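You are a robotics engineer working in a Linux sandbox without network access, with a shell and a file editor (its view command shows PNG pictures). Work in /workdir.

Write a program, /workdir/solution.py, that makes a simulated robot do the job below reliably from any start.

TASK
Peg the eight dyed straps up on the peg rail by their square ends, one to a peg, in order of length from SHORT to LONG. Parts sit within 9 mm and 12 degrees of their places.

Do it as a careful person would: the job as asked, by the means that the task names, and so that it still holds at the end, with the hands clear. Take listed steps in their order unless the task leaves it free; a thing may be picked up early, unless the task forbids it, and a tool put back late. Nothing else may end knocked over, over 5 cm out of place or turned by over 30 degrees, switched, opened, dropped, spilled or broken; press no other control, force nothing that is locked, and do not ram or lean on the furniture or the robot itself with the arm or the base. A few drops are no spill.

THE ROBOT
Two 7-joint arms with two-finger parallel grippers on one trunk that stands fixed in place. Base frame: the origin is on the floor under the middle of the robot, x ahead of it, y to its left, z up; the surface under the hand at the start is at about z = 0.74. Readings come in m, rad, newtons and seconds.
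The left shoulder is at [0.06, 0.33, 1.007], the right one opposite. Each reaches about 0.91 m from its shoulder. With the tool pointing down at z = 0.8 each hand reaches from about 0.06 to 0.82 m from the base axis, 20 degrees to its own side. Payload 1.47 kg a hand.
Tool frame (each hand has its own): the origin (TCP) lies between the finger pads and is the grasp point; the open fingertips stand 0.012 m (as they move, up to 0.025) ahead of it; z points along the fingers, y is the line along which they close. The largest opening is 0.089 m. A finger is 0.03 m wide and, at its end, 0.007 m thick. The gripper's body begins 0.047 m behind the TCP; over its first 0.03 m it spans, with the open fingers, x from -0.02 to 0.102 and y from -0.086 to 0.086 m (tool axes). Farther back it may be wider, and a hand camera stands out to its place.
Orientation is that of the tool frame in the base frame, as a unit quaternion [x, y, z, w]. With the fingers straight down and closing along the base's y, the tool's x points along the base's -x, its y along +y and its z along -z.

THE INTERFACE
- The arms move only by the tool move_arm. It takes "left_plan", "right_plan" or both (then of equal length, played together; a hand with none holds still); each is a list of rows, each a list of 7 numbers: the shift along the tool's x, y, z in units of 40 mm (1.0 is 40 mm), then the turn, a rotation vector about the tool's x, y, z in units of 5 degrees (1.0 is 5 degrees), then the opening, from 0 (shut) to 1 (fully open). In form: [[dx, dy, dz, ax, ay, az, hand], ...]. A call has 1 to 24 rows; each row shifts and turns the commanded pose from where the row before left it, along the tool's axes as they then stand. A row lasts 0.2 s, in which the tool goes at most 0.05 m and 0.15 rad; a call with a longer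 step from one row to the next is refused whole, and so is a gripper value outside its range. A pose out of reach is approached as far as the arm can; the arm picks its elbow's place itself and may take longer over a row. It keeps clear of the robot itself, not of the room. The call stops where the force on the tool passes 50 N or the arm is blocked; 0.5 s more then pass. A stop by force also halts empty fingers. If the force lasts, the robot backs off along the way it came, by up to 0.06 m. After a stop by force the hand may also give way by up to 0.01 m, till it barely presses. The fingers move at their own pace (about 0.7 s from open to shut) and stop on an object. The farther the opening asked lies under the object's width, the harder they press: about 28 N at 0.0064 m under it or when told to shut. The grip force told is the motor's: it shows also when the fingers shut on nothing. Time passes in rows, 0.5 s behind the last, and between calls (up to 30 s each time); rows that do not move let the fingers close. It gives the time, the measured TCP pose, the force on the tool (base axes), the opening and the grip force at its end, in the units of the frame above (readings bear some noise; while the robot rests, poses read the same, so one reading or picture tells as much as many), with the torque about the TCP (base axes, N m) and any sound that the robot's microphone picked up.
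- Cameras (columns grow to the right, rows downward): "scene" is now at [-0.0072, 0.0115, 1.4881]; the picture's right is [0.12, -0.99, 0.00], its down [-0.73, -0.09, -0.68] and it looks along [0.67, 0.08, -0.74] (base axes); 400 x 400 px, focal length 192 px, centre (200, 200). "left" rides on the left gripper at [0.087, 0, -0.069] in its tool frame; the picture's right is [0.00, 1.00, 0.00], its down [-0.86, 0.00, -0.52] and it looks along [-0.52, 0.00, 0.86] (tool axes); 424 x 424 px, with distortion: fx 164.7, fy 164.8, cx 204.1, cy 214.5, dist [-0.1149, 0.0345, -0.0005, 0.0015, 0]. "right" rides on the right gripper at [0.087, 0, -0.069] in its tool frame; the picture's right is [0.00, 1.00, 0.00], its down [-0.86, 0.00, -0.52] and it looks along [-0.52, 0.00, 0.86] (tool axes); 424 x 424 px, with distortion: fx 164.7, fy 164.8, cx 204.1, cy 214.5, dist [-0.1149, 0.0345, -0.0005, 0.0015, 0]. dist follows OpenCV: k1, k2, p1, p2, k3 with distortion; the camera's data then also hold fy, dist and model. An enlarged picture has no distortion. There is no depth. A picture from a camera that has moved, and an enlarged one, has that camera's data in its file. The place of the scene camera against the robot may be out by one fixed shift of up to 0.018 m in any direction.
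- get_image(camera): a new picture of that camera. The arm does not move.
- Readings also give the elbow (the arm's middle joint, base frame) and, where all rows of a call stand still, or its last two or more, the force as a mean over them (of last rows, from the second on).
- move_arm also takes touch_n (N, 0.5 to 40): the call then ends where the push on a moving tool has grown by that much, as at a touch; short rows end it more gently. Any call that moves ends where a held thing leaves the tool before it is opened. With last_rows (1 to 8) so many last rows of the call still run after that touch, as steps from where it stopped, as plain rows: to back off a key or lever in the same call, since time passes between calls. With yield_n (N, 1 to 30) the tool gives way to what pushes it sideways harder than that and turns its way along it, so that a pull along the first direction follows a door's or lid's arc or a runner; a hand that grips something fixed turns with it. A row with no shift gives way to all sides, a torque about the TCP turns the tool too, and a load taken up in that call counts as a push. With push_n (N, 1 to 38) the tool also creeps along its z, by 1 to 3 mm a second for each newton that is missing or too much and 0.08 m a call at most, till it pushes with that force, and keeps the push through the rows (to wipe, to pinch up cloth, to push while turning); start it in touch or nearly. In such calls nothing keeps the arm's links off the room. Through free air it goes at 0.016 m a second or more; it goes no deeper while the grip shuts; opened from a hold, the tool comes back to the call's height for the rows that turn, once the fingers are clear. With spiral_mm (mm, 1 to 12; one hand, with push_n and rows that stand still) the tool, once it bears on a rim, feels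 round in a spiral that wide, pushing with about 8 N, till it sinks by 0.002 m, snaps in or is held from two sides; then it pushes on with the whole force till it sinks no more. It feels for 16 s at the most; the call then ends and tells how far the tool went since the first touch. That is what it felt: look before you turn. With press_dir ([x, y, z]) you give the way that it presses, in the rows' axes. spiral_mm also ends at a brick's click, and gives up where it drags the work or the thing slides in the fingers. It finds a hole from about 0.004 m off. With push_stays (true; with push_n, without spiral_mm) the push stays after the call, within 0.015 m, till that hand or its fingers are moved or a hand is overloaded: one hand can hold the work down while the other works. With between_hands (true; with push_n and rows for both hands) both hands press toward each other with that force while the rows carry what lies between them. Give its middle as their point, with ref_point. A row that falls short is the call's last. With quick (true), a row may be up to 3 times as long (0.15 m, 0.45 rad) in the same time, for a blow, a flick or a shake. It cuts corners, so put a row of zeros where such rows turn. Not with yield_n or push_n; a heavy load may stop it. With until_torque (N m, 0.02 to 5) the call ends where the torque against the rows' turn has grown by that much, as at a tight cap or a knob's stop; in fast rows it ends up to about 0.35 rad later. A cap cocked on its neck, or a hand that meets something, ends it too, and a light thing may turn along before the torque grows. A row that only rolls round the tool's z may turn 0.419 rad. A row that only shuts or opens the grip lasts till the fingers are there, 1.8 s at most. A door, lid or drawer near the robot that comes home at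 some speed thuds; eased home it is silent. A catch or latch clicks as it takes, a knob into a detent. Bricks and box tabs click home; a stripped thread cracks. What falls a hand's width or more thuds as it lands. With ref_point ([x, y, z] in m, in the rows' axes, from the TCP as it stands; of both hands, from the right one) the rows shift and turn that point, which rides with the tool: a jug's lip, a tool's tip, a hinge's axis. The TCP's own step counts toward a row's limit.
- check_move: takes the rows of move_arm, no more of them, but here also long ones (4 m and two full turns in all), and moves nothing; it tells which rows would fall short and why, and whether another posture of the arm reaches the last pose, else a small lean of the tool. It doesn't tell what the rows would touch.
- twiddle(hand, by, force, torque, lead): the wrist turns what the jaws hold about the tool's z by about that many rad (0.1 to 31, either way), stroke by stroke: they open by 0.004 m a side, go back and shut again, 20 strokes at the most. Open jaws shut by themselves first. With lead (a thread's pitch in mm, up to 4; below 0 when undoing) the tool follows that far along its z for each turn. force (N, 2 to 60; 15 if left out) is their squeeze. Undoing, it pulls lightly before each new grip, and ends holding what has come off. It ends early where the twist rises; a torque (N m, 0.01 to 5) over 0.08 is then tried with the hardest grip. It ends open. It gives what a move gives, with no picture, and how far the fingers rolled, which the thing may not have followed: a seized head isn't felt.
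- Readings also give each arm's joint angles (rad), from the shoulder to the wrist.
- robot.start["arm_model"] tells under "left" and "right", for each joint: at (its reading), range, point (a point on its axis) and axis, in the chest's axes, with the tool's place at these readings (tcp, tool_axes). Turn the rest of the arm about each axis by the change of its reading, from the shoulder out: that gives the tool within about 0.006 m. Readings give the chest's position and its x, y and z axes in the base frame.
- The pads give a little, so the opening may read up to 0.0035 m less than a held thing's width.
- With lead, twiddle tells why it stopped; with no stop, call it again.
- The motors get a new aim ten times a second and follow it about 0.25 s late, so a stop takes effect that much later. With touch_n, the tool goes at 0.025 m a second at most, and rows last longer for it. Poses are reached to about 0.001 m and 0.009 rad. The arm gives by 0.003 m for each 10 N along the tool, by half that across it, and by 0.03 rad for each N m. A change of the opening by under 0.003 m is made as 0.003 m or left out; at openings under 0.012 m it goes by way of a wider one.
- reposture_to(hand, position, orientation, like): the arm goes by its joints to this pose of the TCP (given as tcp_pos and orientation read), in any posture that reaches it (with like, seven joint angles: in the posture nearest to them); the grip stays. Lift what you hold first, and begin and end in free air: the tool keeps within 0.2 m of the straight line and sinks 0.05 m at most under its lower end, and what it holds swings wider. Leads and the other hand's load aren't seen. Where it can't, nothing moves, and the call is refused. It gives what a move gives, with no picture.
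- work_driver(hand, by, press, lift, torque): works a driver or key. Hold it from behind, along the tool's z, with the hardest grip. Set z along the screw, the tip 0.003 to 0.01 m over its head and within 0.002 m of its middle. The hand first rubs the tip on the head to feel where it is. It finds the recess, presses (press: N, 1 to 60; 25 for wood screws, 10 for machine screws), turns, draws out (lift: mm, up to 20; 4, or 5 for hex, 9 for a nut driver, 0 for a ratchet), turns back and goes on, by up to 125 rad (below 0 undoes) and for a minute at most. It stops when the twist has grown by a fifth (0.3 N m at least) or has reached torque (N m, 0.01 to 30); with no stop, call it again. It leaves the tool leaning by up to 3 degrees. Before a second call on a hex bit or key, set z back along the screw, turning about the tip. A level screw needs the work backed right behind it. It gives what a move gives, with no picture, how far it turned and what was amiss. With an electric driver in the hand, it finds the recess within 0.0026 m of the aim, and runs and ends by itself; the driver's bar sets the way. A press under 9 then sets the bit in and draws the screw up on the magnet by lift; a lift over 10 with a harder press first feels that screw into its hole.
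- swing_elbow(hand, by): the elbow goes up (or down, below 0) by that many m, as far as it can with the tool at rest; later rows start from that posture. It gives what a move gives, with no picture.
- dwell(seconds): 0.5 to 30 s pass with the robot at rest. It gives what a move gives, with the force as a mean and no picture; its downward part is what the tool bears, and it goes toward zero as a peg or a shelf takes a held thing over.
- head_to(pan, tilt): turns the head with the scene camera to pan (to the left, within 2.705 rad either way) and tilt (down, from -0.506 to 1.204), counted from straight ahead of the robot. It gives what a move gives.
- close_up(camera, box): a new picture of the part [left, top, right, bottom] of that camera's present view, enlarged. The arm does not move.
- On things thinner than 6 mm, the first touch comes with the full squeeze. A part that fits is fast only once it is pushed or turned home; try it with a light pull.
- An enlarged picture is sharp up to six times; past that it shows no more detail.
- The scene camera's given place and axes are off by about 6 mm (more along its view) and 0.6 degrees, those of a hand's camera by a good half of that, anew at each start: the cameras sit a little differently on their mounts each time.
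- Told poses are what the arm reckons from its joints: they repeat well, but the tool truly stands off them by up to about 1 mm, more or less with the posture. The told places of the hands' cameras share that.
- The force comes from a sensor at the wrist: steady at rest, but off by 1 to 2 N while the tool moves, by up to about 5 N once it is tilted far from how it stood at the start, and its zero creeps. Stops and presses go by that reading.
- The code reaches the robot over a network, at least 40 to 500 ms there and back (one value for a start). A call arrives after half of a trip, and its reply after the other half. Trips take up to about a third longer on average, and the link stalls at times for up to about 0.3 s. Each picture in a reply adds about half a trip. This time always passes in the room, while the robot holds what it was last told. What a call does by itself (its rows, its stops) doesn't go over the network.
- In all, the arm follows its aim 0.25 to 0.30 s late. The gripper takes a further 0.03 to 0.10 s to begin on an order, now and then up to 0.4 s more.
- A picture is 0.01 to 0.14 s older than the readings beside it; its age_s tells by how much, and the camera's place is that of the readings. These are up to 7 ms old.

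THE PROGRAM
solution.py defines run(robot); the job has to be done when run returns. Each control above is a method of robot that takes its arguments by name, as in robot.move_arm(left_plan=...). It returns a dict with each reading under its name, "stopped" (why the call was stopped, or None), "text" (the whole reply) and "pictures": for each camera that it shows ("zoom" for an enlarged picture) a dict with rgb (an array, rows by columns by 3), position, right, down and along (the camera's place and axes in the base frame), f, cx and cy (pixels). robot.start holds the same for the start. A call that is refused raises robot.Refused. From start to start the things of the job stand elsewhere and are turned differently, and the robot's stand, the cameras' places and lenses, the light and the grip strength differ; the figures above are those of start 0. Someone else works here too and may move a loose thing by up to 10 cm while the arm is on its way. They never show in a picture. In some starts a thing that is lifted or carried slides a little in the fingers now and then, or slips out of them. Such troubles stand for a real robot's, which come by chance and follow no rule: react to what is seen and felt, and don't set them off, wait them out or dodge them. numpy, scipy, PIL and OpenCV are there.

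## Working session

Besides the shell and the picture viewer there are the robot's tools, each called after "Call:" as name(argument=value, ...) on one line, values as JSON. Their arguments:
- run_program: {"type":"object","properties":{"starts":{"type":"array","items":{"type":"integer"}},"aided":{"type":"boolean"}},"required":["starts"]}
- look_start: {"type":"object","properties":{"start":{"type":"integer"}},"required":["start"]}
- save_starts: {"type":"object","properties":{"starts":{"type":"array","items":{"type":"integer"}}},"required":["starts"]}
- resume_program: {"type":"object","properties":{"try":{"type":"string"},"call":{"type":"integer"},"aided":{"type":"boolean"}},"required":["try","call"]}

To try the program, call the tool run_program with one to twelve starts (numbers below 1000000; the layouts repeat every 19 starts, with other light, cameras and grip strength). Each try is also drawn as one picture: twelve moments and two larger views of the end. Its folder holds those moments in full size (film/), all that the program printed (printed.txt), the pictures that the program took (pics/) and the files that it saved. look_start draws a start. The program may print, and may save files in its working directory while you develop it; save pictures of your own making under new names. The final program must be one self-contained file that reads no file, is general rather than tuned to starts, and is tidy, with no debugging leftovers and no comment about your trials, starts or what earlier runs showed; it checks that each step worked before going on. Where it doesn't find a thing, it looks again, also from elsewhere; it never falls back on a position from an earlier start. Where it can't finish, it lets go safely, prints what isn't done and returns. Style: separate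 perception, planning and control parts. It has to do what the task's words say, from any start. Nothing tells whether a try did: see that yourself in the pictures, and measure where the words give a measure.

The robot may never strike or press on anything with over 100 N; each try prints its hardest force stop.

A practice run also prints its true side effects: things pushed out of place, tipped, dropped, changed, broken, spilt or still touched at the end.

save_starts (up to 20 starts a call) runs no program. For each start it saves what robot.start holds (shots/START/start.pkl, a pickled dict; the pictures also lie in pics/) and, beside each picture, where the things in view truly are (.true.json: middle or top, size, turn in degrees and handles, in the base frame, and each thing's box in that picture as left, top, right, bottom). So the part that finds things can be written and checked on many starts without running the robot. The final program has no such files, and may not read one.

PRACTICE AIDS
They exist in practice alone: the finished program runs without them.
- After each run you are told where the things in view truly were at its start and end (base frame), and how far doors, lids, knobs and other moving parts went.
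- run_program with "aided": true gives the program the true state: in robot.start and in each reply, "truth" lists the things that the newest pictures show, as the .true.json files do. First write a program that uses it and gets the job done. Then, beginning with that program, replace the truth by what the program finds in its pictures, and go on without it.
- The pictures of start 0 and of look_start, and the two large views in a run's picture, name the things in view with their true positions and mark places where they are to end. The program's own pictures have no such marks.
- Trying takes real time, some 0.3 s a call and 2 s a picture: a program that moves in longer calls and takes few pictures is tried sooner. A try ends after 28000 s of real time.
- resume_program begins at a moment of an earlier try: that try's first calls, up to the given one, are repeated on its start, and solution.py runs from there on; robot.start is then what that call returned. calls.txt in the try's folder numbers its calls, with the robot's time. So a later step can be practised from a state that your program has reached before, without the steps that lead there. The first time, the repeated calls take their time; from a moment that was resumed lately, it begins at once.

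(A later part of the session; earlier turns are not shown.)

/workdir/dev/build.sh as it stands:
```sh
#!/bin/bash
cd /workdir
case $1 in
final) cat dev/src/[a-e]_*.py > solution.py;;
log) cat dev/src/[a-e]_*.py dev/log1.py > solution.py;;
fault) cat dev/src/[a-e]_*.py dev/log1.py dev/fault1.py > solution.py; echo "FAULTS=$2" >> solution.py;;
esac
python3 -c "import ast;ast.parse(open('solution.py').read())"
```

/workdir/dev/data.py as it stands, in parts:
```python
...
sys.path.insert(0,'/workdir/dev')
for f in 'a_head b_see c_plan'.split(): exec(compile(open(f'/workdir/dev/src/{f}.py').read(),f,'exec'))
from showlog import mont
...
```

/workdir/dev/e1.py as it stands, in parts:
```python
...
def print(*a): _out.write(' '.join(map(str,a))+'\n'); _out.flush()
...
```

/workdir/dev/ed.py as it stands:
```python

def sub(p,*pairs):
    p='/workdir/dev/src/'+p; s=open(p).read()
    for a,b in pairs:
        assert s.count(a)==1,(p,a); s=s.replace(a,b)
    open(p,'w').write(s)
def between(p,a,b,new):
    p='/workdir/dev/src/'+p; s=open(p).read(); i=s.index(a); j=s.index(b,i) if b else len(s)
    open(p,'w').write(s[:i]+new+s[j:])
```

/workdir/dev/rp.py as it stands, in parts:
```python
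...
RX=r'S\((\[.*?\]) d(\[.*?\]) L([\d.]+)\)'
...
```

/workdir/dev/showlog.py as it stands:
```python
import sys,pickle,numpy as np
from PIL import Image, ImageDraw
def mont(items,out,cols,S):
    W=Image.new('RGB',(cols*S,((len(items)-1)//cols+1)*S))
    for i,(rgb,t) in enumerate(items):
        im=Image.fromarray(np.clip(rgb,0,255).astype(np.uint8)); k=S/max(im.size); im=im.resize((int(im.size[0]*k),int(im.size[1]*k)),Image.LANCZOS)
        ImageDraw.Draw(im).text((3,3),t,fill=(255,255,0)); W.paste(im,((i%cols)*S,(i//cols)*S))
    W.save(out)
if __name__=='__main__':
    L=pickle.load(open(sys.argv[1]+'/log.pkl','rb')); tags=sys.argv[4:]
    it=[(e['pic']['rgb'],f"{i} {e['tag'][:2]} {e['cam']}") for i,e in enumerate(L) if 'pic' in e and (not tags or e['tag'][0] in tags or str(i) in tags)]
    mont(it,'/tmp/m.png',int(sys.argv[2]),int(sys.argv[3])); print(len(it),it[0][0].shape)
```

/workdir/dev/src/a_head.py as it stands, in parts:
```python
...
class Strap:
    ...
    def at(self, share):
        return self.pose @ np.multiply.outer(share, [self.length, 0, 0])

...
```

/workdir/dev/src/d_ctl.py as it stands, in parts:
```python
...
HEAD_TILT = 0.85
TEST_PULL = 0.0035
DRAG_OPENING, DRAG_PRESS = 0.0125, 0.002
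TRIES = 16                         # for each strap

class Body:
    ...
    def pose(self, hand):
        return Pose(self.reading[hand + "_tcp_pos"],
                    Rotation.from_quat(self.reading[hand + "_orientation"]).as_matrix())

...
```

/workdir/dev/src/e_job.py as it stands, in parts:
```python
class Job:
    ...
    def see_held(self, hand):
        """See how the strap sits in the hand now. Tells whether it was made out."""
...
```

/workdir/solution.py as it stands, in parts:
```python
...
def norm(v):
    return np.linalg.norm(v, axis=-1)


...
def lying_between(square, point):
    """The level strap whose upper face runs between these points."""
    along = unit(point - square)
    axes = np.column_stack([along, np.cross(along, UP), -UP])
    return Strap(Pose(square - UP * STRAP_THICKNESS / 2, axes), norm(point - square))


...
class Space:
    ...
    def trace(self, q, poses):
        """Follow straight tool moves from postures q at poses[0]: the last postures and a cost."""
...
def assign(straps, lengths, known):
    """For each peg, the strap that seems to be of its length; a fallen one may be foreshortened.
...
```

Call:
resume_program(try="038_start6668", call=298)

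```text
start 6668: the program crashed; ended at 429 s after 0 calls; force stops 0; side effects: pr strap6 is still touched; picture: runs/039_start6668/film.png
truly, at the start (base frame, m): black dyed short strap middle [0.358, -0.125, 0.759], turned -95.0 degrees; brown dyed short strap middle [0.378, 0.083, 0.759], turned -95.0 degrees; black dyed short strap middle [0.348, -0.228, 0.759], turned -95.0 degrees; beige dyed short strap middle [0.368, -0.021, 0.759], turned -95.0 degrees; brown dyed short strap middle [0.382, 0.134, 0.759], turned -95.0 degrees; black dyed short strap middle [0.353, -0.176, 0.759], turned -95.0 degrees; red dyed short strap middle [0.373, 0.031, 0.759], turned -95.0 degrees; black dyed short strap middle [0.363, -0.073, 0.759], turned -95.0 degrees; second rail peg jaw middle [0.575, 0.1, 1.022], turned to -0.0 degrees (shut 0.0, open 27.0); third rail peg jaw middle [0.575, 0.04, 1.022], turned to -0.0 degrees (shut 0.0, open 27.0); first rail peg jaw middle [0.575, 0.16, 1.022], turned to -0.0 degrees (shut 0.0, open 27.0); fourth rail peg jaw middle [0.575, -0.02, 1.022], turned to -0.0 degrees (shut 0.0, open 27.0); fifth rail peg jaw middle [0.575, -0.08, 1.022], turned to -0.0 degrees (shut 0.0, open 27.0); seventh rail peg jaw middle [0.575, -0.2, 1.022], turned to -0.0 degrees (shut 0.0, open 27.0); sixth rail peg jaw middle [0.575, -0.14, 1.022], turned to -0.0 degrees (shut 0.0, open 27.0); eighth rail peg jaw middle [0.575, -0.26, 1.022], turned to -0.0 degrees (shut 0.0, open 27.0)
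truly, at the end (base frame, m): black dyed short strap middle [0.579, 0.16, 0.958], turned -90.0 degrees; brown dyed short strap middle [0.579, 0.1, 0.95], turned -90.0 degrees; black dyed short strap middle [0.579, 0.041, 0.942], turned -90.0 degrees; beige dyed short strap middle [0.579, -0.019, 0.936], turned -90.0 degrees; brown dyed short strap middle [0.579, -0.08, 0.929], turned -90.0 degrees; black dyed short strap middle [0.579, -0.141, 0.833], turned -90.0 degrees; red dyed short strap middle [0.373, 0.031, 0.759], turned -95.0 degrees; black dyed short strap middle [0.363, -0.073, 0.759], turned -95.0 degrees; sixth rail peg jaw middle [0.575, -0.14, 1.022], turned to -0.0 degrees (shut 0.0, open 27.0); seventh rail peg jaw middle [0.575, -0.2, 1.022], turned to -0.0 degrees (shut 0.0, open 27.0); fifth rail peg jaw middle [0.575, -0.08, 1.022], turned to 5.3 degrees (shut 0.0, open 27.0); eighth rail peg jaw middle [0.575, -0.26, 1.022], turned to -0.0 degrees (shut 0.0, open 27.0); fourth rail peg jaw middle [0.574, -0.02, 1.023], turned to 6.5 degrees (shut 0.0, open 27.0); third rail peg jaw middle [0.575, 0.04, 1.022], turned to 5.0 degrees (shut 0.0, open 27.0); second rail peg jaw middle [0.575, 0.1, 1.022], turned to 4.8 degrees (shut 0.0, open 27.0); strap rest middle [0.365, -0.047, 0.749], turned -95.0 degrees
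truly, parts that move: second rail peg jaw turns from 0 (shut) to 27 (open) degrees: -0 at the start, -0 to 18.2 on the way, 4.8 at the end; third rail peg jaw turns from 0 (shut) to 27 (open) degrees: -0 at the start, -0 to 18.3 on the way, 5 at the end; first rail peg jaw turns from 0 (shut) to 27 (open) degrees: -0 at the start, -0 to 20 on the way, 5.2 at the end; fourth rail peg jaw turns from 0 (shut) to 27 (open) degrees: -0 at the start, -0 to 18.4 on the way, 6.5 at the end; fifth rail peg jaw turns from 0 (shut) to 27 (open) degrees: -0 at the start, -0 to 18.8 on the way, 5.3 at the end; seventh rail peg jaw turns from 0 (shut) to 27 (open) degrees: -0 at the start, -0 to -0 on the way, -0 at the end; sixth rail peg jaw turns from 0 (shut) to 27 (open) degrees: -0 at the start, -0 to 20.1 on the way, -0 at the end; eighth rail peg jaw turns from 0 (shut) to 27 (open) degrees: -0 at the start, -0 to -0 on the way, -0 at the end
Traceback (most recent call last):
  File "solution.py", line 1497, in run
    body=Body(robot); body.correction['left']=Pose([0.0001,0.0017,0.0023]); tool=body.pose('left'); out=[]
  File "solution.py", line 948, in __init__
    self.mount = {hand: self.pose(hand).inverse() @ self.cameras[hand].pose for hand in HANDS}
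                                                    ~~~~~~~~~~~~^^^^^^
KeyError: 'left'
```

```bash
cd /workdir; dev/build.sh final; cat > dev/lint.py <<'EOF'
import ast,re,collections
s=open('/workdir/solution.py').read(); t=ast.parse(s)
loads=collections.Counter(n.id for n in ast.walk(t) if isinstance(n,ast.Name) and isinstance(n.ctx,ast.Load))+collections.Counter(n.attr for n in ast.walk(t) if isinstance(n,ast.Attribute) and isinstance(n.ctx,ast.Load))
for n in ast.walk(t):
    names=[n.name] if isinstance(n,(ast.FunctionDef,ast.ClassDef)) else [n.id] if isinstance(n,ast.Name) and isinstance(n.ctx,ast.Store) else [n.attr] if isinstance(n,ast.Attribute) and isinstance(n.ctx,ast.Store) else [a.asname or a.name for a in n.names] if isinstance(n,(ast.Import,ast.ImportFrom)) else []
    for x in names:
        if not loads[x] and not x.startswith('_'): print('unused',x,n.lineno)
    if isinstance(n,ast.FunctionDef):
        used={m.id for m in ast.walk(n) if isinstance(m,ast.Name) and isinstance(m.ctx,ast.Load)}
        for x in [a.arg for a in n.args.args]+[m.id for m in ast.walk(n) if isinstance(m,ast.Name) and isinstance(m.ctx,ast.Store)]:
            if x not in used and x!='_': print('unused local',n.name,x)
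import builtins
defined={n.id for n in ast.walk(t) if isinstance(n,ast.Name) and isinstance(n.ctx,ast.Store)}|{n.name for n in ast.walk(t) if isinstance(n,(ast.FunctionDef,ast.ClassDef,ast.ExceptHandler))}|{n.arg for n in ast.walk(t) if isinstance(n,ast.arg)}|{a.asname or a.name for n in ast.walk(t) if isinstance(n,(ast.Import,ast.ImportFrom)) for a in n.names}|set(dir(builtins))
print('undefined',{n.id for n in ast.walk(t) if isinstance(n,ast.Name)}-defined)
for m in re.finditer(r'\n{4,}|[ ]+\n|\n\n\n(?=    )|[^\n]\n\n(?=def |class |@|# ==)',s): print('spacing',s[:m.start()].count('\n')+1,repr(m[0]))
for i,l in enumerate(s.split('\n')):
    if len(l)>100: print('long',i+1)
print(s.count('\n'),'lines', repr(s[-30:]))
EOF
python3 dev/lint.py; cd dev; python3 -c "
from rp import *
s=lying_between(np.array([.5,0,.76]),np.array([.35,0,.76]))
print(assign([],{},{}),assign([s],{},{}),assign([],{0:.1},{0:s}),list(assign([s],{0:.135,1:.15},{0:s})))"; sed -n '/def pick/,$p' src/e_job.py
```

```text
unused run 1485
undefined set()
spacing 44 'y\n\n'
spacing 499 '2\n\n'
spacing 1054 '\n\n\n\n'
1493 lines 'r pegs, from SHORT to LONG.")\n'
{} {} {} [1]
    def pick(self, hand, strap, moves):
        """Take the strap by its edges and lift it clear."""
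        body = self.body
        try:
            body.grip(hand, 0)
            if not body.holds_edges(hand):
                raise Setback("the fingers missed the strap's edges")
            self.held = centred(replace(strap, pose=body.pose(hand).inverse() @ strap.pose))
            body.glide(hand, moves[3:])
        except Setback:
            self.let_go()
            body.grip(hand, OPENING)
            body.glide(hand, moves[1::-1], touch=8)
            raise

    def put_down(self, hand, way):
        """Release the strap at the last of these poses, or where it touches, and go back."""
        body, passed = self.body, []
        for pose in way:
            passed.append(body.aim[hand])
            if not body.move(hand, pose, touch=4):
                break
        body.grip(hand, OPENING)
        body.glide(hand, passed[::-1])

    def lay(self, hand, peg, place, headroom=0.0):
        """Lay the held strap in a place, or nearly so. Tells whether the arm has room for that."""
        for rise, along in product(sorted({headroom, 0}, reverse=True), (0, 0.025, 0.05)):
            *way, clear = fetch_moves(self.rail, place.slid(along), self.held.pose.inverse())[2:]
            if self.reach(hand, [clear.moved(rise * UP)] + way[::-1]):
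                self.put_down(hand, way[::-1])
                self.lying[peg] = place.slid(along)
                return True
        return False

    def let_go(self):
        """As a last resort, put what a hand still holds straight down."""
        for hand in filter(self.body.is_laden, HANDS):
            here = self.body.aim[hand]
            self.put_down(hand, [here.moved((TABLE - here.p[2]) * UP)])

    def open_peg(self, hand, near):
        """Feel for the peg's tail and press it in; a stretched arm presses on by swinging.
        Gives how much farther off than expected the peg was felt."""
        body, rail = self.body, self.rail
        body.glide(hand, [near])
        if body.shift(hand, rail.shift(PRESS_GAP + 0.012), touch=3, pace=0.002):
            raise Setback("the peg's tail was not felt")
        touched = rail.depth(body.pose(hand).p)
        step = rail.shift(PRESS_STROKE)
        for _ in range(5):
            body.shift(hand, step, touch=22)
            missing = PRESS_TRAVEL - (rail.depth(body.pose(hand).p) - touched)
            if missing < 0.001 or norm(body.force(hand)) > 25:
                break
            step = rail.shift(min(missing + 0.001, 0.004))
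            if body.posture(hand)[3] < STRETCHED:
                reach = body.pose(hand).p - body.arms[hand].points[0]
                step[1] = -step[0] * reach[0] / reach[1]
        if missing > 0.003:
            raise Setback("the peg did not open")
        return touched - rail.depth(near.p) - PRESS_GAP - TOUCH_OVERRUN

    def insert(self, hand, moves, presses):
        """Raise the strap into the peg while the other hand holds that open, and let it shut.
        Where the strap's end meets a jaw, it is tried a little nearer and a little farther."""
        body, rail, helper = self.body, self.rail, OTHER[hand]
        try:
            felt = np.clip(self.open_peg(helper, presses[1]), -0.004, 0.006)
            self.rail = Rail(rail.pose.moved(rail.shift(felt)))
            for offset in (0, -0.004, 0.004, -0.008, 0.008):
                under, inside, upright = (pose.moved(rail.shift(felt + offset))
                                          for pose in moves[2:5])
                body.glide(hand, [under])
                free = body.force(hand)[2]
                if (body.move(hand, inside, touch=6) and body.force(hand)[2] > free - 2.5
                        and any(body.move(hand, upright, touch=6) for _ in range(2))):
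                    return
                body.glide(hand, [under])
            raise Setback("the strap did not go into the peg")
        finally:
            body.glide(helper, presses[1::-1], pace=0.008)

    def try_hold(self, hand, peg):
        """Make sure that the peg resists a light pull and that the strap sits well in it."""
        body = self.body
        body.rest()
        slack = body.force(hand)
        body.shift(hand, -TEST_PULL * UP)
        resistance = (body.force(hand) - slack)[2]
        body.shift(hand, TEST_PULL * UP)
        if resistance < 1:
            raise Setback("the peg does not hold the strap")
        wanted = replace(self.held, pose=self.rail.seat(peg)).at(0.5)
        if not self.see_held(hand) or norm(body.pose(hand) @ self.held.at(0.5) - wanted) > 0.007:
            raise Setback("the strap does not sit well in the peg")

    def hang(self, hand, peg):
        """From before the peg: get the strap pegged up, let it go and withdraw."""
        body, helper = self.body, OTHER[hand]
        moves = self.take_aim(hand, peg)
        seated = self.rehearse(hand, moves[:5])
        press = seated is not None and plan_press(self.space(helper, seated, 0), self.rail, peg)
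        if not press:
            raise Setback("no room for both hands at the peg")
        presses, posture = press
        body.grip(helper, 0)
        self.travel(helper, posture)
        body.glide(hand, moves[1:2])
        moves = self.take_aim(hand, peg)
        body.glide(hand, moves[2:3])
        try:
            self.insert(hand, moves, presses)
            self.try_hold(hand, peg)
        except Setback:
            body.move(hand, moves[2], touch=20)
            body.glide(hand, moves[:1], pace=0.008)
            raise
        body.grip(hand, OPENING)
        body.glide(hand, moves[5:])
        self.hung[peg] = self.held.length
        del self.lying[peg]
        pegged = replace(self.held, pose=self.rail.seat(peg))
        if not hangs(body.look(hand, pegged.at([-0.3, 1.15]), 15), pegged):
            raise Setback("the strap is not seen in its peg")

    def spaces(self):
        return {hand: self.space(hand, PARK) for hand in HANDS}

    def begin(self, hand, posture, opening):
        self.park(OTHER[hand])
        self.body.grip(hand, opening)
        self.travel(hand, posture)

    def drag(self, peg):
        """Draw a fallen strap over the table, to where it is easier to take."""
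        body, strap = self.body, self.lying[peg]
        others = [other for other in self.lying.values() if other is not strap]
        plan = plan_drag(self.spaces(), self.rail, strap, self.slots[peg], others)
        if plan is None:
            raise Setback("the strap lies out of reach")
        hand, posture, (_, over, down, dragged, *away) = plan
        self.begin(hand, posture, DRAG_OPENING)
        body.glide(hand, [over])
        if body.move(hand, down.moved(-0.003 * UP), touch=3, pace=0.003):
            raise Setback("the strap was not felt")
        height = body.aim[hand].p[2] - down.p[2] - DRAG_PRESS
        for pose in (down, dragged):
            body.move(hand, pose.moved(height * UP), touch=12)
        body.glide(hand, away)

    def approach(self, peg):
        """Bring a hand to a peg's strap, planning anew if that turns out to lie otherwise; after
        setbacks, by later plans. Gives the plan, or None if the strap cannot be taken there."""
        body = self.body
        if self.setbacks[peg] % 3 == 2 and self.has_fallen(self.lying[peg]):
            return None
        for _ in range(3):
            expected = self.lying[peg]
            carries = plan_carries(self.spaces(), {hand: body.posture(hand) for hand in HANDS},
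                                   self.rail, expected, peg, self.slots[peg])
            *_, carry = None, *islice(carries, self.setbacks[peg] // 2 + 1)
            if carry is None:
                break
            self.begin(carry.hand, carry.posture, OPENING)
            self.lying[peg] = self.see_lying(carry.hand, expected)
            if self.lying[peg].is_near(expected):
                break
        return carry

    def bring(self, peg, carry):
        """Fetch a peg's strap, and hang it up or lay it ready for that. If that goes wrong, the
        strap is laid back; one that is not made out is given room to have slid or swung."""
        body, hand, strap, slot = self.body, carry.hand, self.lying[peg], self.slots[peg]
        moves = self.straddle(hand, strap, carry.grasps(strap.length))
        self.pick(hand, strap, moves)
        lifted = body.posture(hand)
        try:
            if carry.to_peg and self.reach(hand, hang_moves(self.rail, peg, self.held)):
                self.hang(hand, peg)
            elif strap.is_near(slot) or not self.lay(hand, peg, slot):
                raise Setback("no room to carry the strap")
        except Setback:
            self.park(OTHER[hand])
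            body.rest()
            if body.is_laden(hand):
                room = 0 if self.see_held(hand) else self.held.length / 2
                self.held = replace(self.held, length=self.held.length + room)
                if not any(self.lay(hand, peg, place, room) for place in (slot, strap)):
                    self.travel(hand, lifted)
                    self.put_down(hand, moves[4:1:-1])
            raise

    def work(self):
        """The whole job. A strap that keeps giving trouble is left until the others hang."""
        for hand in HANDS:
            self.body.grip(hand, OPENING)
        self.park(*HANDS)
        self.sight_rail()
        self.measure_rail()
        self.survey()
        while waiting := [peg for peg in self.pegs
                          if peg in self.lying and self.attempts[peg] < TRIES]:
            peg = min(waiting, key=lambda peg: self.setbacks[peg] // 4 + self.attempts[peg] // 8)
            self.attempts[peg] += 1
            try:
                if carry := self.approach(peg):
                    self.bring(peg, carry)
                else:
                    self.drag(peg)
                self.setbacks[peg] = 0
            except Setback as setback:
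                print(f"Peg {peg + 1}: {setback}; looking again.")
                self.setbacks[peg] += 1
                self.let_go()
            if self.setbacks[peg] or carry is None or len(waiting) == 1:
                self.survey()


def run(robot):
    job = Job(robot)
    try:
        job.work()
    except Setback as setback:
        print(f"Cannot go on: {setback}.")
    empty = [peg + 1 for peg in range(COUNT) if peg not in job.hung]
    print(f"Not done: no strap hangs in pegs {empty}, counted from the left." if empty
          else "All straps hang in their pegs, from SHORT to LONG.")
```

```bash
cd /workdir/dev; cat > p26.py <<'EOF'
from rp import *
R=[]
for d in sorted(glob.glob('/workdir/runs/03[3-8]*')):
    try: ls=[l for l in open(d+'/trace.txt') if l.startswith('>')]
    except: continue
    for a,b in zip(ls,ls[1:]):
        if a.startswith('> find_held') and b.startswith('> hangs'):
            m=re.findall(RX,a); w=re.findall(RX,b)[0]
            if len(m)<2: continue
            f=lambda m:np.array(eval(m[0]))+np.array(eval(m[1]))*float(m[2])/2
            e=f(m[1])-f(w); R.append((round(float(norm(e)),1),e.round(1).tolist(),d[-14:]))
R.sort(); print(len(R),np.percentile([r[0] for r in R],[50,90,99])); print(*R[-8:],sep='\n')
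EOF
python3 p26.py; python3 - <<'EOF'
import re
for f,tail in (('a_head','\n\n\n'),('b_see','\n\n\n'),('c_plan','\n\n\n'),('d_ctl','\n\n\n'),('e_job','\n')):
    p=f'/workdir/dev/src/{f}.py'; s=open(p).read().strip('\n')
    s=re.sub(r'([^\n])\n\n(# =====)',r'\1\n\n\n\2',s)
    open(p,'w').write(s+tail)
EOF
./build.sh final; python3 lint.py; sed -n 38,48p ../solution.py
```

```text
226 [  1.3    44.05  309.175]
(249.6, [-62.8, -241.0, -16.7], 'uns/036_start3')
(249.9, [-63.6, -241.1, -16.5], 'uns/037_start3')
(272.2, [-38.1, -239.1, -124.4], 'ns/037_start33')
(309.0, [-34.4, -300.4, -63.5], '/034_start6668')
(309.1, [-33.4, -300.7, -63.5], '/034_start2859')
(309.2, [-34.1, -300.7, -63.6], '/033_start6668')
(364.4, [-56.5, -360.0, 2.8], '/033_start6668')
(428.7, [-64.5, -422.1, -38.1], 'uns/036_start3')
unused run 1485
undefined set()
spacing 44 'y\n\n'
1493 lines 'r pegs, from SHORT to LONG.")\n'


class Setback(Exception):
    """A step did not work out."""


# ======================================================================================= geometry

class Pose:
    """A frame: its origin p and its axes (the columns of R). pose @ x maps points or poses."""
```

```bash
cd /workdir/dev; sed -i 's/^R.sort();/R=[r for r in R if r[0]<30]; R.sort();/' p26.py; python3 p26.py
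```

```text
201 [1.2 2.4 4. ]
(3.3, [-3.2, 0.5, 0.3], '035_start19060')
(3.3, [3.2, 0.2, -0.4], '35_start133250')
(3.3, [3.3, -0.0, 0.3], '35_start133250')
(3.7, [3.5, 1.0, 0.3], '35_start532261')
(3.9, [3.8, 0.9, -0.4], '35_start133250')
(4.0, [4.0, -0.6, -0.3], '35_start532261')
(4.2, [4.0, 1.2, -0.4], '35_start532261')
(4.7, [4.4, 1.5, -0.2], '35_start532261')
```

```bash
cd /workdir/dev; python3 - <<'EOF'
from ed import *
sub('e_job.py',('''        if not self.see_held(hand) or norm(body.pose(hand) @ self.held.at(0.5) - wanted) > 0.007:
''','''        if (not self.see_held(hand)
                or (abs(body.pose(hand) @ self.held.at(0.5) - wanted) > SEAT_TOLERANCE).any()):
'''))
sub('d_ctl.py',("TEST_PULL = 0.0035\n","TEST_PULL = 0.0035\nSEAT_TOLERANCE = (0.008, 0.0055, 0.0055)\n"))
EOF
sed -n 1,12p src/d_ctl.py; ./build.sh log; cp src/*.py bak/v3/
```

```text
# ======================================================================================== control

STRIDES = (0.9, 0.45, 0.2, 0.2)    # of the joints in one step; the shortest is all but straight
HEAD_TILT = 0.85
TEST_PULL = 0.0035
SEAT_TOLERANCE = (0.008, 0.0055, 0.0055)
DRAG_OPENING, DRAG_PRESS = 0.0125, 0.002
TRIES = 16                         # for each strap


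class Body:
    """The robot's moves, readings and cameras."""
```

Call:
run_program(starts=[95058,114135,133024,152178,171027,190143,209069,228146,247035,285251,304030,323224])

```text
start 95058: the program ran to its end; ended at 512 s after 346 calls; force stops 0; side effects: none; picture: runs/040_start95058/film.png
truly, at the start (base frame, m): black dyed short strap middle [0.53, -0.182, 0.759], turned -79.0 degrees; brown dyed short strap middle [0.491, 0.023, 0.759], turned -79.0 degrees; black dyed short strap middle [0.55, -0.284, 0.759], turned -79.0 degrees; beige dyed short strap middle [0.511, -0.08, 0.759], turned -79.0 degrees; brown dyed short strap middle [0.481, 0.074, 0.759], turned -79.0 degrees; black dyed short strap middle [0.54, -0.233, 0.759], turned -79.0 degrees; red dyed short strap middle [0.501, -0.029, 0.759], turned -79.0 degrees; black dyed short strap middle [0.52, -0.131, 0.759], turned -79.0 degrees; first rail peg jaw middle [0.675, 0.11, 1.022], turned to -0.0 degrees (shut 0.0, open 27.0); second rail peg jaw middle [0.675, 0.05, 1.022], turned to -0.0 degrees (shut 0.0, open 27.0); third rail peg jaw middle [0.675, -0.01, 1.022], turned to -0.0 degrees (shut 0.0, open 27.0); fourth rail peg jaw middle [0.675, -0.07, 1.022], turned to -0.0 degrees (shut 0.0, open 27.0); seventh rail peg jaw middle [0.675, -0.25, 1.022], turned to -0.0 degrees (shut 0.0, open 27.0); sixth rail peg jaw middle [0.675, -0.19, 1.022], turned to -0.0 degrees (shut 0.0, open 27.0); eighth rail peg jaw middle [0.675, -0.31, 1.022], turned to -0.0 degrees (shut 0.0, open 27.0); fifth rail peg jaw middle [0.675, -0.13, 1.022], turned to -0.0 degrees (shut 0.0, open 27.0)
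truly, at the end (base frame, m): black dyed short strap middle [0.679, 0.108, 0.956], turned -90.0 degrees; brown dyed short strap middle [0.679, 0.048, 0.949], turned -90.0 degrees; black dyed short strap middle [0.679, -0.012, 0.94], turned -90.0 degrees; beige dyed short strap middle [0.679, -0.071, 0.936], turned -90.0 degrees; brown dyed short strap middle [0.679, -0.132, 0.929], turned -90.0 degrees; black dyed short strap middle [0.679, -0.191, 0.92], turned -90.0 degrees; red dyed short strap middle [0.679, -0.252, 0.913], turned -90.0 degrees; black dyed short strap middle [0.679, -0.312, 0.905], turned -90.0 degrees; eighth rail peg jaw middle [0.674, -0.31, 1.022], turned to 5.3 degrees (shut 0.0, open 27.0); seventh rail peg jaw middle [0.675, -0.25, 1.022], turned to 4.9 degrees (shut 0.0, open 27.0); sixth rail peg jaw middle [0.675, -0.19, 1.022], turned to 4.8 degrees (shut 0.0, open 27.0); fifth rail peg jaw middle [0.675, -0.13, 1.022], turned to 4.8 degrees (shut 0.0, open 27.0); first rail peg jaw middle [0.675, 0.11, 1.022], turned to 4.9 degrees (shut 0.0, open 27.0); fourth rail peg jaw middle [0.675, -0.07, 1.022], turned to 5.0 degrees (shut 0.0, open 27.0)
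truly, parts that move: first rail peg jaw turns from 0 (shut) to 27 (open) degrees: -0 at the start, -0 to 18.4 on the way, 4.9 at the end; second rail peg jaw turns from 0 (shut) to 27 (open) degrees: -0 at the start, -0 to 16.8 on the way, 4.8 at the end; third rail peg jaw turns from 0 (shut) to 27 (open) degrees: -0 at the start, -0 to 20.3 on the way, 5.4 at the end; fourth rail peg jaw turns from 0 (shut) to 27 (open) degrees: -0 at the start, -0 to 19.2 on the way, 5 at the end; seventh rail peg jaw turns from 0 (shut) to 27 (open) degrees: -0 at the start, -0 to 19 on the way, 4.9 at the end; sixth rail peg jaw turns from 0 (shut) to 27 (open) degrees: -0 at the start, -0 to 17.7 on the way, 4.8 at the end; eighth rail peg jaw turns from 0 (shut) to 27 (open) degrees: -0 at the start, -0 to 17.2 on the way, 5.3 at the end; fifth rail peg jaw turns from 0 (shut) to 27 (open) degrees: -0 at the start, -0 to 17.9 on the way, 4.8 at the end
All straps hang in their pegs, from SHORT to LONG.

start 114135: the program ran to its end; ended at 443 s after 348 calls; force stops 0; side effects: none; picture: runs/040_start114135/film.png
truly, at the start (base frame, m): black dyed short strap middle [0.556, -0.02, 0.759], turned -103.0 degrees; brown dyed short strap middle [0.601, 0.183, 0.759], turned -103.0 degrees; black dyed short strap middle [0.533, -0.121, 0.759], turned -103.0 degrees; beige dyed short strap middle [0.579, 0.082, 0.759], turned -103.0 degrees; brown dyed short strap middle [0.613, 0.234, 0.759], turned -103.0 degrees; black dyed short strap middle [0.545, -0.07, 0.759], turned -103.0 degrees; red dyed short strap middle [0.59, 0.133, 0.759], turned -103.0 degrees; black dyed short strap middle [0.567, 0.031, 0.759], turned -103.0 degrees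; seventh rail peg jaw middle [0.725, -0.1, 1.022], turned to -0.0 degrees (shut 0.0, open 27.0); eighth rail peg jaw middle [0.725, -0.16, 1.022], turned to -0.0 degrees (shut 0.0, open 27.0); sixth rail peg jaw middle [0.725, -0.04, 1.022], turned to -0.0 degrees (shut 0.0, open 27.0); second rail peg jaw middle [0.725, 0.2, 1.022], turned to -0.0 degrees (shut 0.0, open 27.0); third rail peg jaw middle [0.725, 0.14, 1.022], turned to -0.0 degrees (shut 0.0, open 27.0); fifth rail peg jaw middle [0.725, 0.02, 1.022], turned to -0.0 degrees (shut 0.0, open 27.0); first rail peg jaw middle [0.725, 0.26, 1.022], turned to -0.0 degrees (shut 0.0, open 27.0); fourth rail peg jaw middle [0.725, 0.08, 1.022], turned to -0.0 degrees (shut 0.0, open 27.0)
truly, at the end (base frame, m): black dyed short strap middle [0.729, 0.261, 0.955], turned -90.0 degrees; brown dyed short strap middle [0.729, 0.199, 0.949], turned -90.0 degrees; black dyed short strap middle [0.729, 0.14, 0.94], turned -90.0 degrees; beige dyed short strap middle [0.729, 0.079, 0.935], turned -90.0 degrees; brown dyed short strap middle [0.729, 0.021, 0.926], turned -90.0 degrees; black dyed short strap middle [0.729, -0.04, 0.918], turned -90.0 degrees; red dyed short strap middle [0.729, -0.1, 0.912], turned -90.0 degrees; black dyed short strap middle [0.729, -0.16, 0.903], turned -90.0 degrees; first rail peg jaw middle [0.725, 0.26, 1.022], turned to 4.7 degrees (shut 0.0, open 27.0); second rail peg jaw middle [0.725, 0.2, 1.022], turned to 5.4 degrees (shut 0.0, open 27.0); eighth rail peg jaw middle [0.725, -0.16, 1.022], turned to 5.2 degrees (shut 0.0, open 27.0)
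truly, parts that move: seventh rail peg jaw turns from 0 (shut) to 27 (open) degrees: -0 at the start, -0 to 16.8 on the way, 4.7 at the end; eighth rail peg jaw turns from 0 (shut) to 27 (open) degrees: -0 at the start, -0 to 20.6 on the way, 5.2 at the end; sixth rail peg jaw turns from 0 (shut) to 27 (open) degrees: -0 at the start, -0 to 20.9 on the way, 5.3 at the end; second rail peg jaw turns from 0 (shut) to 27 (open) degrees: -0 at the start, -0 to 20.2 on the way, 5.4 at the end; third rail peg jaw turns from 0 (shut) to 27 (open) degrees: -0 at the start, -0 to 19.4 on the way, 4.9 at the end; fifth rail peg jaw turns from 0 (shut) to 27 (open) degrees: -0 at the start, -0 to 19 on the way, 5.1 at the end; first rail peg jaw turns from 0 (shut) to 27 (open) degrees: -0 at the start, -0 to 17.4 on the way, 4.7 at the end; fourth rail peg jaw turns from 0 (shut) to 27 (open) degrees: -0 at the start, -0 to 19.3 on the way, 5.1 at the end
All straps hang in their pegs, from SHORT to LONG.

start 133024: the program ran to its end; ended at 510 s after 346 calls; force stops 0; side effects: none; picture: runs/040_start133024/film.png
truly, at the start (base frame, m): black dyed short strap middle [0.606, -0.037, 0.759], turned -90.0 degrees; brown dyed short strap middle [0.607, 0.171, 0.759], turned -90.0 degrees; black dyed short strap middle [0.605, -0.141, 0.759], turned -90.0 degrees; beige dyed short strap middle [0.606, 0.067, 0.759], turned -90.0 degrees; brown dyed short strap middle [0.607, 0.223, 0.759], turned -90.0 degrees; black dyed short strap middle [0.605, -0.089, 0.759], turned -90.0 degrees; red dyed short strap middle [0.607, 0.119, 0.759], turned -90.0 degrees; black dyed short strap middle [0.606, 0.015, 0.759], turned -90.0 degrees; eighth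 rail peg jaw middle [0.725, -0.16, 1.022], turned to -0.0 degrees (shut 0.0, open 27.0); seventh rail peg jaw middle [0.725, -0.1, 1.022], turned to -0.0 degrees (shut 0.0, open 27.0); sixth rail peg jaw middle [0.725, -0.04, 1.022], turned to -0.0 degrees (shut 0.0, open 27.0); second rail peg jaw middle [0.725, 0.2, 1.022], turned to -0.0 degrees (shut 0.0, open 27.0); third rail peg jaw middle [0.725, 0.14, 1.022], turned to -0.0 degrees (shut 0.0, open 27.0); first rail peg jaw middle [0.725, 0.26, 1.022], turned to -0.0 degrees (shut 0.0, open 27.0); fourth rail peg jaw middle [0.725, 0.08, 1.022], turned to -0.0 degrees (shut 0.0, open 27.0); fifth rail peg jaw middle [0.725, 0.02, 1.022], turned to -0.0 degrees (shut 0.0, open 27.0)
truly, at the end (base frame, m): black dyed short strap middle [0.729, 0.26, 0.956], turned -90.0 degrees; brown dyed short strap middle [0.729, 0.197, 0.949], turned -90.0 degrees; black dyed short strap middle [0.729, 0.137, 0.94], turned -90.0 degrees; beige dyed short strap middle [0.729, 0.078, 0.933], turned -90.0 degrees; brown dyed short strap middle [0.729, 0.02, 0.927], turned -90.0 degrees; black dyed short strap middle [0.729, -0.04, 0.919], turned -90.0 degrees; red dyed short strap middle [0.729, -0.1, 0.912], turned -90.0 degrees; black dyed short strap middle [0.729, -0.16, 0.904], turned -90.0 degrees; first rail peg jaw middle [0.725, 0.26, 1.022], turned to 5.4 degrees (shut 0.0, open 27.0); second rail peg jaw middle [0.725, 0.2, 1.022], turned to 5.2 degrees (shut 0.0, open 27.0); eighth rail peg jaw middle [0.725, -0.16, 1.022], turned to 5.1 degrees (shut 0.0, open 27.0)
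truly, parts that move: eighth rail peg jaw turns from 0 (shut) to 27 (open) degrees: -0 at the start, -0 to 19.3 on the way, 5.1 at the end; seventh rail peg jaw turns from 0 (shut) to 27 (open) degrees: -0 at the start, -0 to 17.5 on the way, 4.7 at the end; sixth rail peg jaw turns from 0 (shut) to 27 (open) degrees: -0 at the start, -0 to 17.6 on the way, 4.9 at the end; second rail peg jaw turns from 0 (shut) to 27 (open) degrees: -0 at the start, -0 to 20.4 on the way, 5.2 at the end; third rail peg jaw turns from 0 (shut) to 27 (open) degrees: -0 at the start, -0 to 20.8 on the way, 6.5 at the end; first rail peg jaw turns from 0 (shut) to 27 (open) degrees: -0 at the start, -0 to 19.9 on the way, 5.4 at the end; fourth rail peg jaw turns from 0 (shut) to 27 (open) degrees: -0 at the start, -0 to 20 on the way, 5 at the end; fifth rail peg jaw turns from 0 (shut) to 27 (open) degrees: -0 at the start, -0 to 18.4 on the way, 5.1 at the end
All straps hang in their pegs, from SHORT to LONG.

start 152178: the program ran to its end; ended at 446 s after 342 calls; force stops 0; side effects: none; picture: runs/040_start152178/film.png
truly, at the start (base frame, m): black dyed short strap middle [0.536, -0.065, 0.759], turned -100.0 degrees; brown dyed short strap middle [0.573, 0.139, 0.759], turned -100.0 degrees; black dyed short strap middle [0.517, -0.168, 0.759], turned -100.0 degrees; beige dyed short strap middle [0.554, 0.037, 0.759], turned -100.0 degrees; brown dyed short strap middle [0.582, 0.19, 0.759], turned -100.0 degrees; black dyed short strap middle [0.527, -0.117, 0.759], turned -100.0 degrees; red dyed short strap middle [0.564, 0.088, 0.759], turned -100.0 degrees; black dyed short strap middle [0.545, -0.014, 0.759], turned -100.0 degrees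; second rail peg jaw middle [0.675, 0.15, 1.022], turned to -0.0 degrees (shut 0.0, open 27.0); first rail peg jaw middle [0.675, 0.21, 1.022], turned to -0.0 degrees (shut 0.0, open 27.0); third rail peg jaw middle [0.675, 0.09, 1.022], turned to -0.0 degrees (shut 0.0, open 27.0); seventh rail peg jaw middle [0.675, -0.15, 1.022], turned to -0.0 degrees (shut 0.0, open 27.0); eighth rail peg jaw middle [0.675, -0.21, 1.022], turned to -0.0 degrees (shut 0.0, open 27.0); fourth rail peg jaw middle [0.675, 0.03, 1.022], turned to -0.0 degrees (shut 0.0, open 27.0); sixth rail peg jaw middle [0.675, -0.09, 1.022], turned to -0.0 degrees (shut 0.0, open 27.0); fifth rail peg jaw middle [0.675, -0.03, 1.022], turned to -0.0 degrees (shut 0.0, open 27.0)
truly, at the end (base frame, m): black dyed short strap middle [0.679, 0.211, 0.959], turned -90.0 degrees; brown dyed short strap middle [0.679, 0.151, 0.95], turned -90.0 degrees; black dyed short strap middle [0.679, 0.091, 0.943], turned -90.0 degrees; beige dyed short strap middle [0.679, 0.031, 0.935], turned -90.0 degrees; brown dyed short strap middle [0.679, -0.028, 0.928], turned -90.0 degrees; black dyed short strap middle [0.679, -0.091, 0.92], turned -90.0 degrees; red dyed short strap middle [0.679, -0.151, 0.914], turned -90.0 degrees; black dyed short strap middle [0.679, -0.211, 0.905], turned -90.0 degrees; first rail peg jaw middle [0.675, 0.21, 1.022], turned to 5.0 degrees (shut 0.0, open 27.0); eighth rail peg jaw middle [0.675, -0.21, 1.022], turned to 5.2 degrees (shut 0.0, open 27.0); second rail peg jaw middle [0.675, 0.15, 1.022], turned to 5.0 degrees (shut 0.0, open 27.0); seventh rail peg jaw middle [0.675, -0.15, 1.022], turned to 5.0 degrees (shut 0.0, open 27.0); third rail peg jaw middle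 [0.675, 0.09, 1.022], turned to 5.1 degrees (shut 0.0, open 27.0); sixth rail peg jaw middle [0.675, -0.09, 1.022], turned to 5.4 degrees (shut 0.0, open 27.0)
truly, parts that move: second rail peg jaw turns from 0 (shut) to 27 (open) degrees: -0 at the start, -0 to 19.2 on the way, 5 at the end; first rail peg jaw turns from 0 (shut) to 27 (open) degrees: -0 at the start, -0 to 20.4 on the way, 5 at the end; third rail peg jaw turns from 0 (shut) to 27 (open) degrees: -0 at the start, -0 to 19.5 on the way, 5.1 at the end; seventh rail peg jaw turns from 0 (shut) to 27 (open) degrees: -0 at the start, -0 to 19.3 on the way, 5 at the end; eighth rail peg jaw turns from 0 (shut) to 27 (open) degrees: -0 at the start, -0 to 20.2 on the way, 5.2 at the end; fourth rail peg jaw turns from 0 (shut) to 27 (open) degrees: -0 at the start, -0 to 16.4 on the way, 4.7 at the end; sixth rail peg jaw turns from 0 (shut) to 27 (open) degrees: -0 at the start, -0 to 20.8 on the way, 5.4 at the end; fifth rail peg jaw turns from 0 (shut) to 27 (open) degrees: -0 at the start, -0 to 20 on the way, 6.5 at the end
All straps hang in their pegs, from SHORT to LONG.

start 171027: the program ran to its end; ended at 430 s after 342 calls; force stops 0; side effects: none; picture: runs/040_start171027/film.png
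truly, at the start (base frame, m): black dyed short strap middle [0.608, -0.033, 0.759], turned -86.0 degrees; brown dyed short strap middle [0.593, 0.174, 0.759], turned -86.0 degrees; black dyed short strap middle [0.615, -0.137, 0.759], turned -86.0 degrees; beige dyed short strap middle [0.6, 0.07, 0.759], turned -86.0 degrees; brown dyed short strap middle [0.589, 0.226, 0.759], turned -86.0 degrees; black dyed short strap middle [0.611, -0.085, 0.759], turned -86.0 degrees; red dyed short strap middle [0.597, 0.122, 0.759], turned -86.0 degrees; black dyed short strap middle [0.604, 0.019, 0.759], turned -86.0 degrees; seventh rail peg jaw middle [0.725, -0.1, 1.022], turned to -0.0 degrees (shut 0.0, open 27.0); eighth rail peg jaw middle [0.725, -0.16, 1.022], turned to -0.0 degrees (shut 0.0, open 27.0); sixth rail peg jaw middle [0.725, -0.04, 1.022], turned to -0.0 degrees (shut 0.0, open 27.0); fifth rail peg jaw middle [0.725, 0.02, 1.022], turned to -0.0 degrees (shut 0.0, open 27.0); fourth rail peg jaw middle [0.725, 0.08, 1.022], turned to -0.0 degrees (shut 0.0, open 27.0); second rail peg jaw middle [0.725, 0.2, 1.022], turned to -0.0 degrees (shut 0.0, open 27.0); third rail peg jaw middle [0.725, 0.14, 1.022], turned to -0.0 degrees (shut 0.0, open 27.0); first rail peg jaw middle [0.725, 0.26, 1.022], turned to -0.0 degrees (shut 0.0, open 27.0)
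truly, at the end (base frame, m): black dyed short strap middle [0.729, 0.259, 0.958], turned -90.0 degrees; brown dyed short strap middle [0.729, 0.198, 0.948], turned -90.0 degrees; black dyed short strap middle [0.729, 0.139, 0.94], turned -90.0 degrees; beige dyed short strap middle [0.729, 0.079, 0.932], turned -90.0 degrees; brown dyed short strap middle [0.729, 0.02, 0.928], turned -90.0 degrees; black dyed short strap middle [0.729, -0.041, 0.919], turned -90.0 degrees; red dyed short strap middle [0.729, -0.101, 0.913], turned -90.0 degrees; black dyed short strap middle [0.729, -0.16, 0.905], turned -90.0 degrees; first rail peg jaw middle [0.725, 0.26, 1.022], turned to 5.2 degrees (shut 0.0, open 27.0); second rail peg jaw middle [0.725, 0.2, 1.022], turned to 4.8 degrees (shut 0.0, open 27.0); eighth rail peg jaw middle [0.725, -0.16, 1.022], turned to 4.9 degrees (shut 0.0, open 27.0)
truly, parts that move: seventh rail peg jaw turns from 0 (shut) to 27 (open) degrees: -0 at the start, -0 to 17.7 on the way, 4.8 at the end; eighth rail peg jaw turns from 0 (shut) to 27 (open) degrees: -0 at the start, -0 to 19 on the way, 4.9 at the end; sixth rail peg jaw turns from 0 (shut) to 27 (open) degrees: -0 at the start, -0 to 20.1 on the way, 5.2 at the end; fifth rail peg jaw turns from 0 (shut) to 27 (open) degrees: -0 at the start, -0 to 19.6 on the way, 5.1 at the end; fourth rail peg jaw turns from 0 (shut) to 27 (open) degrees: -0 at the start, -0 to 20.4 on the way, 5.2 at the end; second rail peg jaw turns from 0 (shut) to 27 (open) degrees: -0 at the start, -0 to 18.3 on the way, 4.8 at the end; third rail peg jaw turns from 0 (shut) to 27 (open) degrees: -0 at the start, -0 to 19.9 on the way, 5.2 at the end; first rail peg jaw turns from 0 (shut) to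 27 (open) degrees: -0 at the start, -0 to 18.4 on the way, 5.2 at the end
All straps hang in their pegs, from SHORT to LONG.

start 190143: the program ran to its end; ended at 421 s after 341 calls; force stops 0; side effects: none; picture: runs/040_start190143/film.png
truly, at the start (base frame, m): black dyed short strap middle [0.462, -0.016, 0.759], turned -98.0 degrees; brown dyed short strap middle [0.492, 0.19, 0.759], turned -98.0 degrees; black dyed short strap middle [0.447, -0.119, 0.759], turned -98.0 degrees; beige dyed short strap middle [0.477, 0.087, 0.759], turned -98.0 degrees; brown dyed short strap middle [0.5, 0.242, 0.759], turned -98.0 degrees; black dyed short strap middle [0.455, -0.067, 0.759], turned -98.0 degrees; red dyed short strap middle [0.485, 0.139, 0.759], turned -98.0 degrees; black dyed short strap middle [0.47, 0.036, 0.759], turned -98.0 degrees; third rail peg jaw middle [0.575, 0.14, 1.022], turned to -0.0 degrees (shut 0.0, open 27.0); second rail peg jaw middle [0.575, 0.2, 1.022], turned to -0.0 degrees (shut 0.0, open 27.0); fourth rail peg jaw middle [0.575, 0.08, 1.022], turned to -0.0 degrees (shut 0.0, open 27.0); first rail peg jaw middle [0.575, 0.26, 1.022], turned to -0.0 degrees (shut 0.0, open 27.0); fifth rail peg jaw middle [0.575, 0.02, 1.022], turned to -0.0 degrees (shut 0.0, open 27.0); seventh rail peg jaw middle [0.575, -0.1, 1.022], turned to -0.0 degrees (shut 0.0, open 27.0); sixth rail peg jaw middle [0.575, -0.04, 1.022], turned to -0.0 degrees (shut 0.0, open 27.0); eighth rail peg jaw middle [0.575, -0.16, 1.022], turned to -0.0 degrees (shut 0.0, open 27.0)
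truly, at the end (base frame, m): black dyed short strap middle [0.579, 0.26, 0.955], turned -90.0 degrees; brown dyed short strap middle [0.579, 0.2, 0.95], turned -90.0 degrees; black dyed short strap middle [0.579, 0.14, 0.942], turned -90.0 degrees; beige dyed short strap middle [0.579, 0.08, 0.934], turned -90.0 degrees; brown dyed short strap middle [0.579, 0.02, 0.926], turned -90.0 degrees; black dyed short strap middle [0.579, -0.039, 0.919], turned -90.0 degrees; red dyed short strap middle [0.579, -0.1, 0.912], turned -90.0 degrees; black dyed short strap middle [0.579, -0.16, 0.905], turned -90.0 degrees; first rail peg jaw middle [0.575, 0.26, 1.022], turned to 4.8 degrees (shut 0.0, open 27.0); second rail peg jaw middle [0.575, 0.2, 1.022], turned to 5.3 degrees (shut 0.0, open 27.0); eighth rail peg jaw middle [0.575, -0.16, 1.022], turned to 5.4 degrees (shut 0.0, open 27.0); third rail peg jaw middle [0.575, 0.14, 1.022], turned to 5.3 degrees (shut 0.0, open 27.0); seventh rail peg jaw middle [0.575, -0.1, 1.022], turned to 5.2 degrees (shut 0.0, open 27.0); fourth rail peg jaw middle [0.575, 0.08, 1.022], turned to 5.5 degrees (shut 0.0, open 27.0); sixth rail peg jaw middle [0.575, -0.04, 1.022], turned to 5.5 degrees (shut 0.0, open 27.0); fifth rail peg jaw middle [0.575, 0.02, 1.022], turned to 5.2 degrees (shut 0.0, open 27.0)
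truly, parts that move: third rail peg jaw turns from 0 (shut) to 27 (open) degrees: -0 at the start, -0 to 20.8 on the way, 5.3 at the end; second rail peg jaw turns from 0 (shut) to 27 (open) degrees: -0 at the start, -0 to 20.8 on the way, 5.3 at the end; fourth rail peg jaw turns from 0 (shut) to 27 (open) degrees: -0 at the start, -0 to 21.9 on the way, 5.5 at the end; first rail peg jaw turns from 0 (shut) to 27 (open) degrees: -0 at the start, -0 to 18.3 on the way, 4.8 at the end; fifth rail peg jaw turns from 0 (shut) to 27 (open) degrees: -0 at the start, -0 to 19.9 on the way, 5.2 at the end; seventh rail peg jaw turns from 0 (shut) to 27 (open) degrees: -0 at the start, -0 to 17.4 on the way, 5.2 at the end; sixth rail peg jaw turns from 0 (shut) to 27 (open) degrees: -0 at the start, -0 to 22.9 on the way, 5.5 at the end; eighth rail peg jaw turns from 0 (shut) to 27 (open) degrees: -0 at the start, -0 to 21.7 on the way, 5.4 at the end
All straps hang in their pegs, from SHORT to LONG.

start 209069: the program ran to its end; ended at 528 s after 413 calls; force stops 0; side effects: none; picture: runs/040_start209069/film.png
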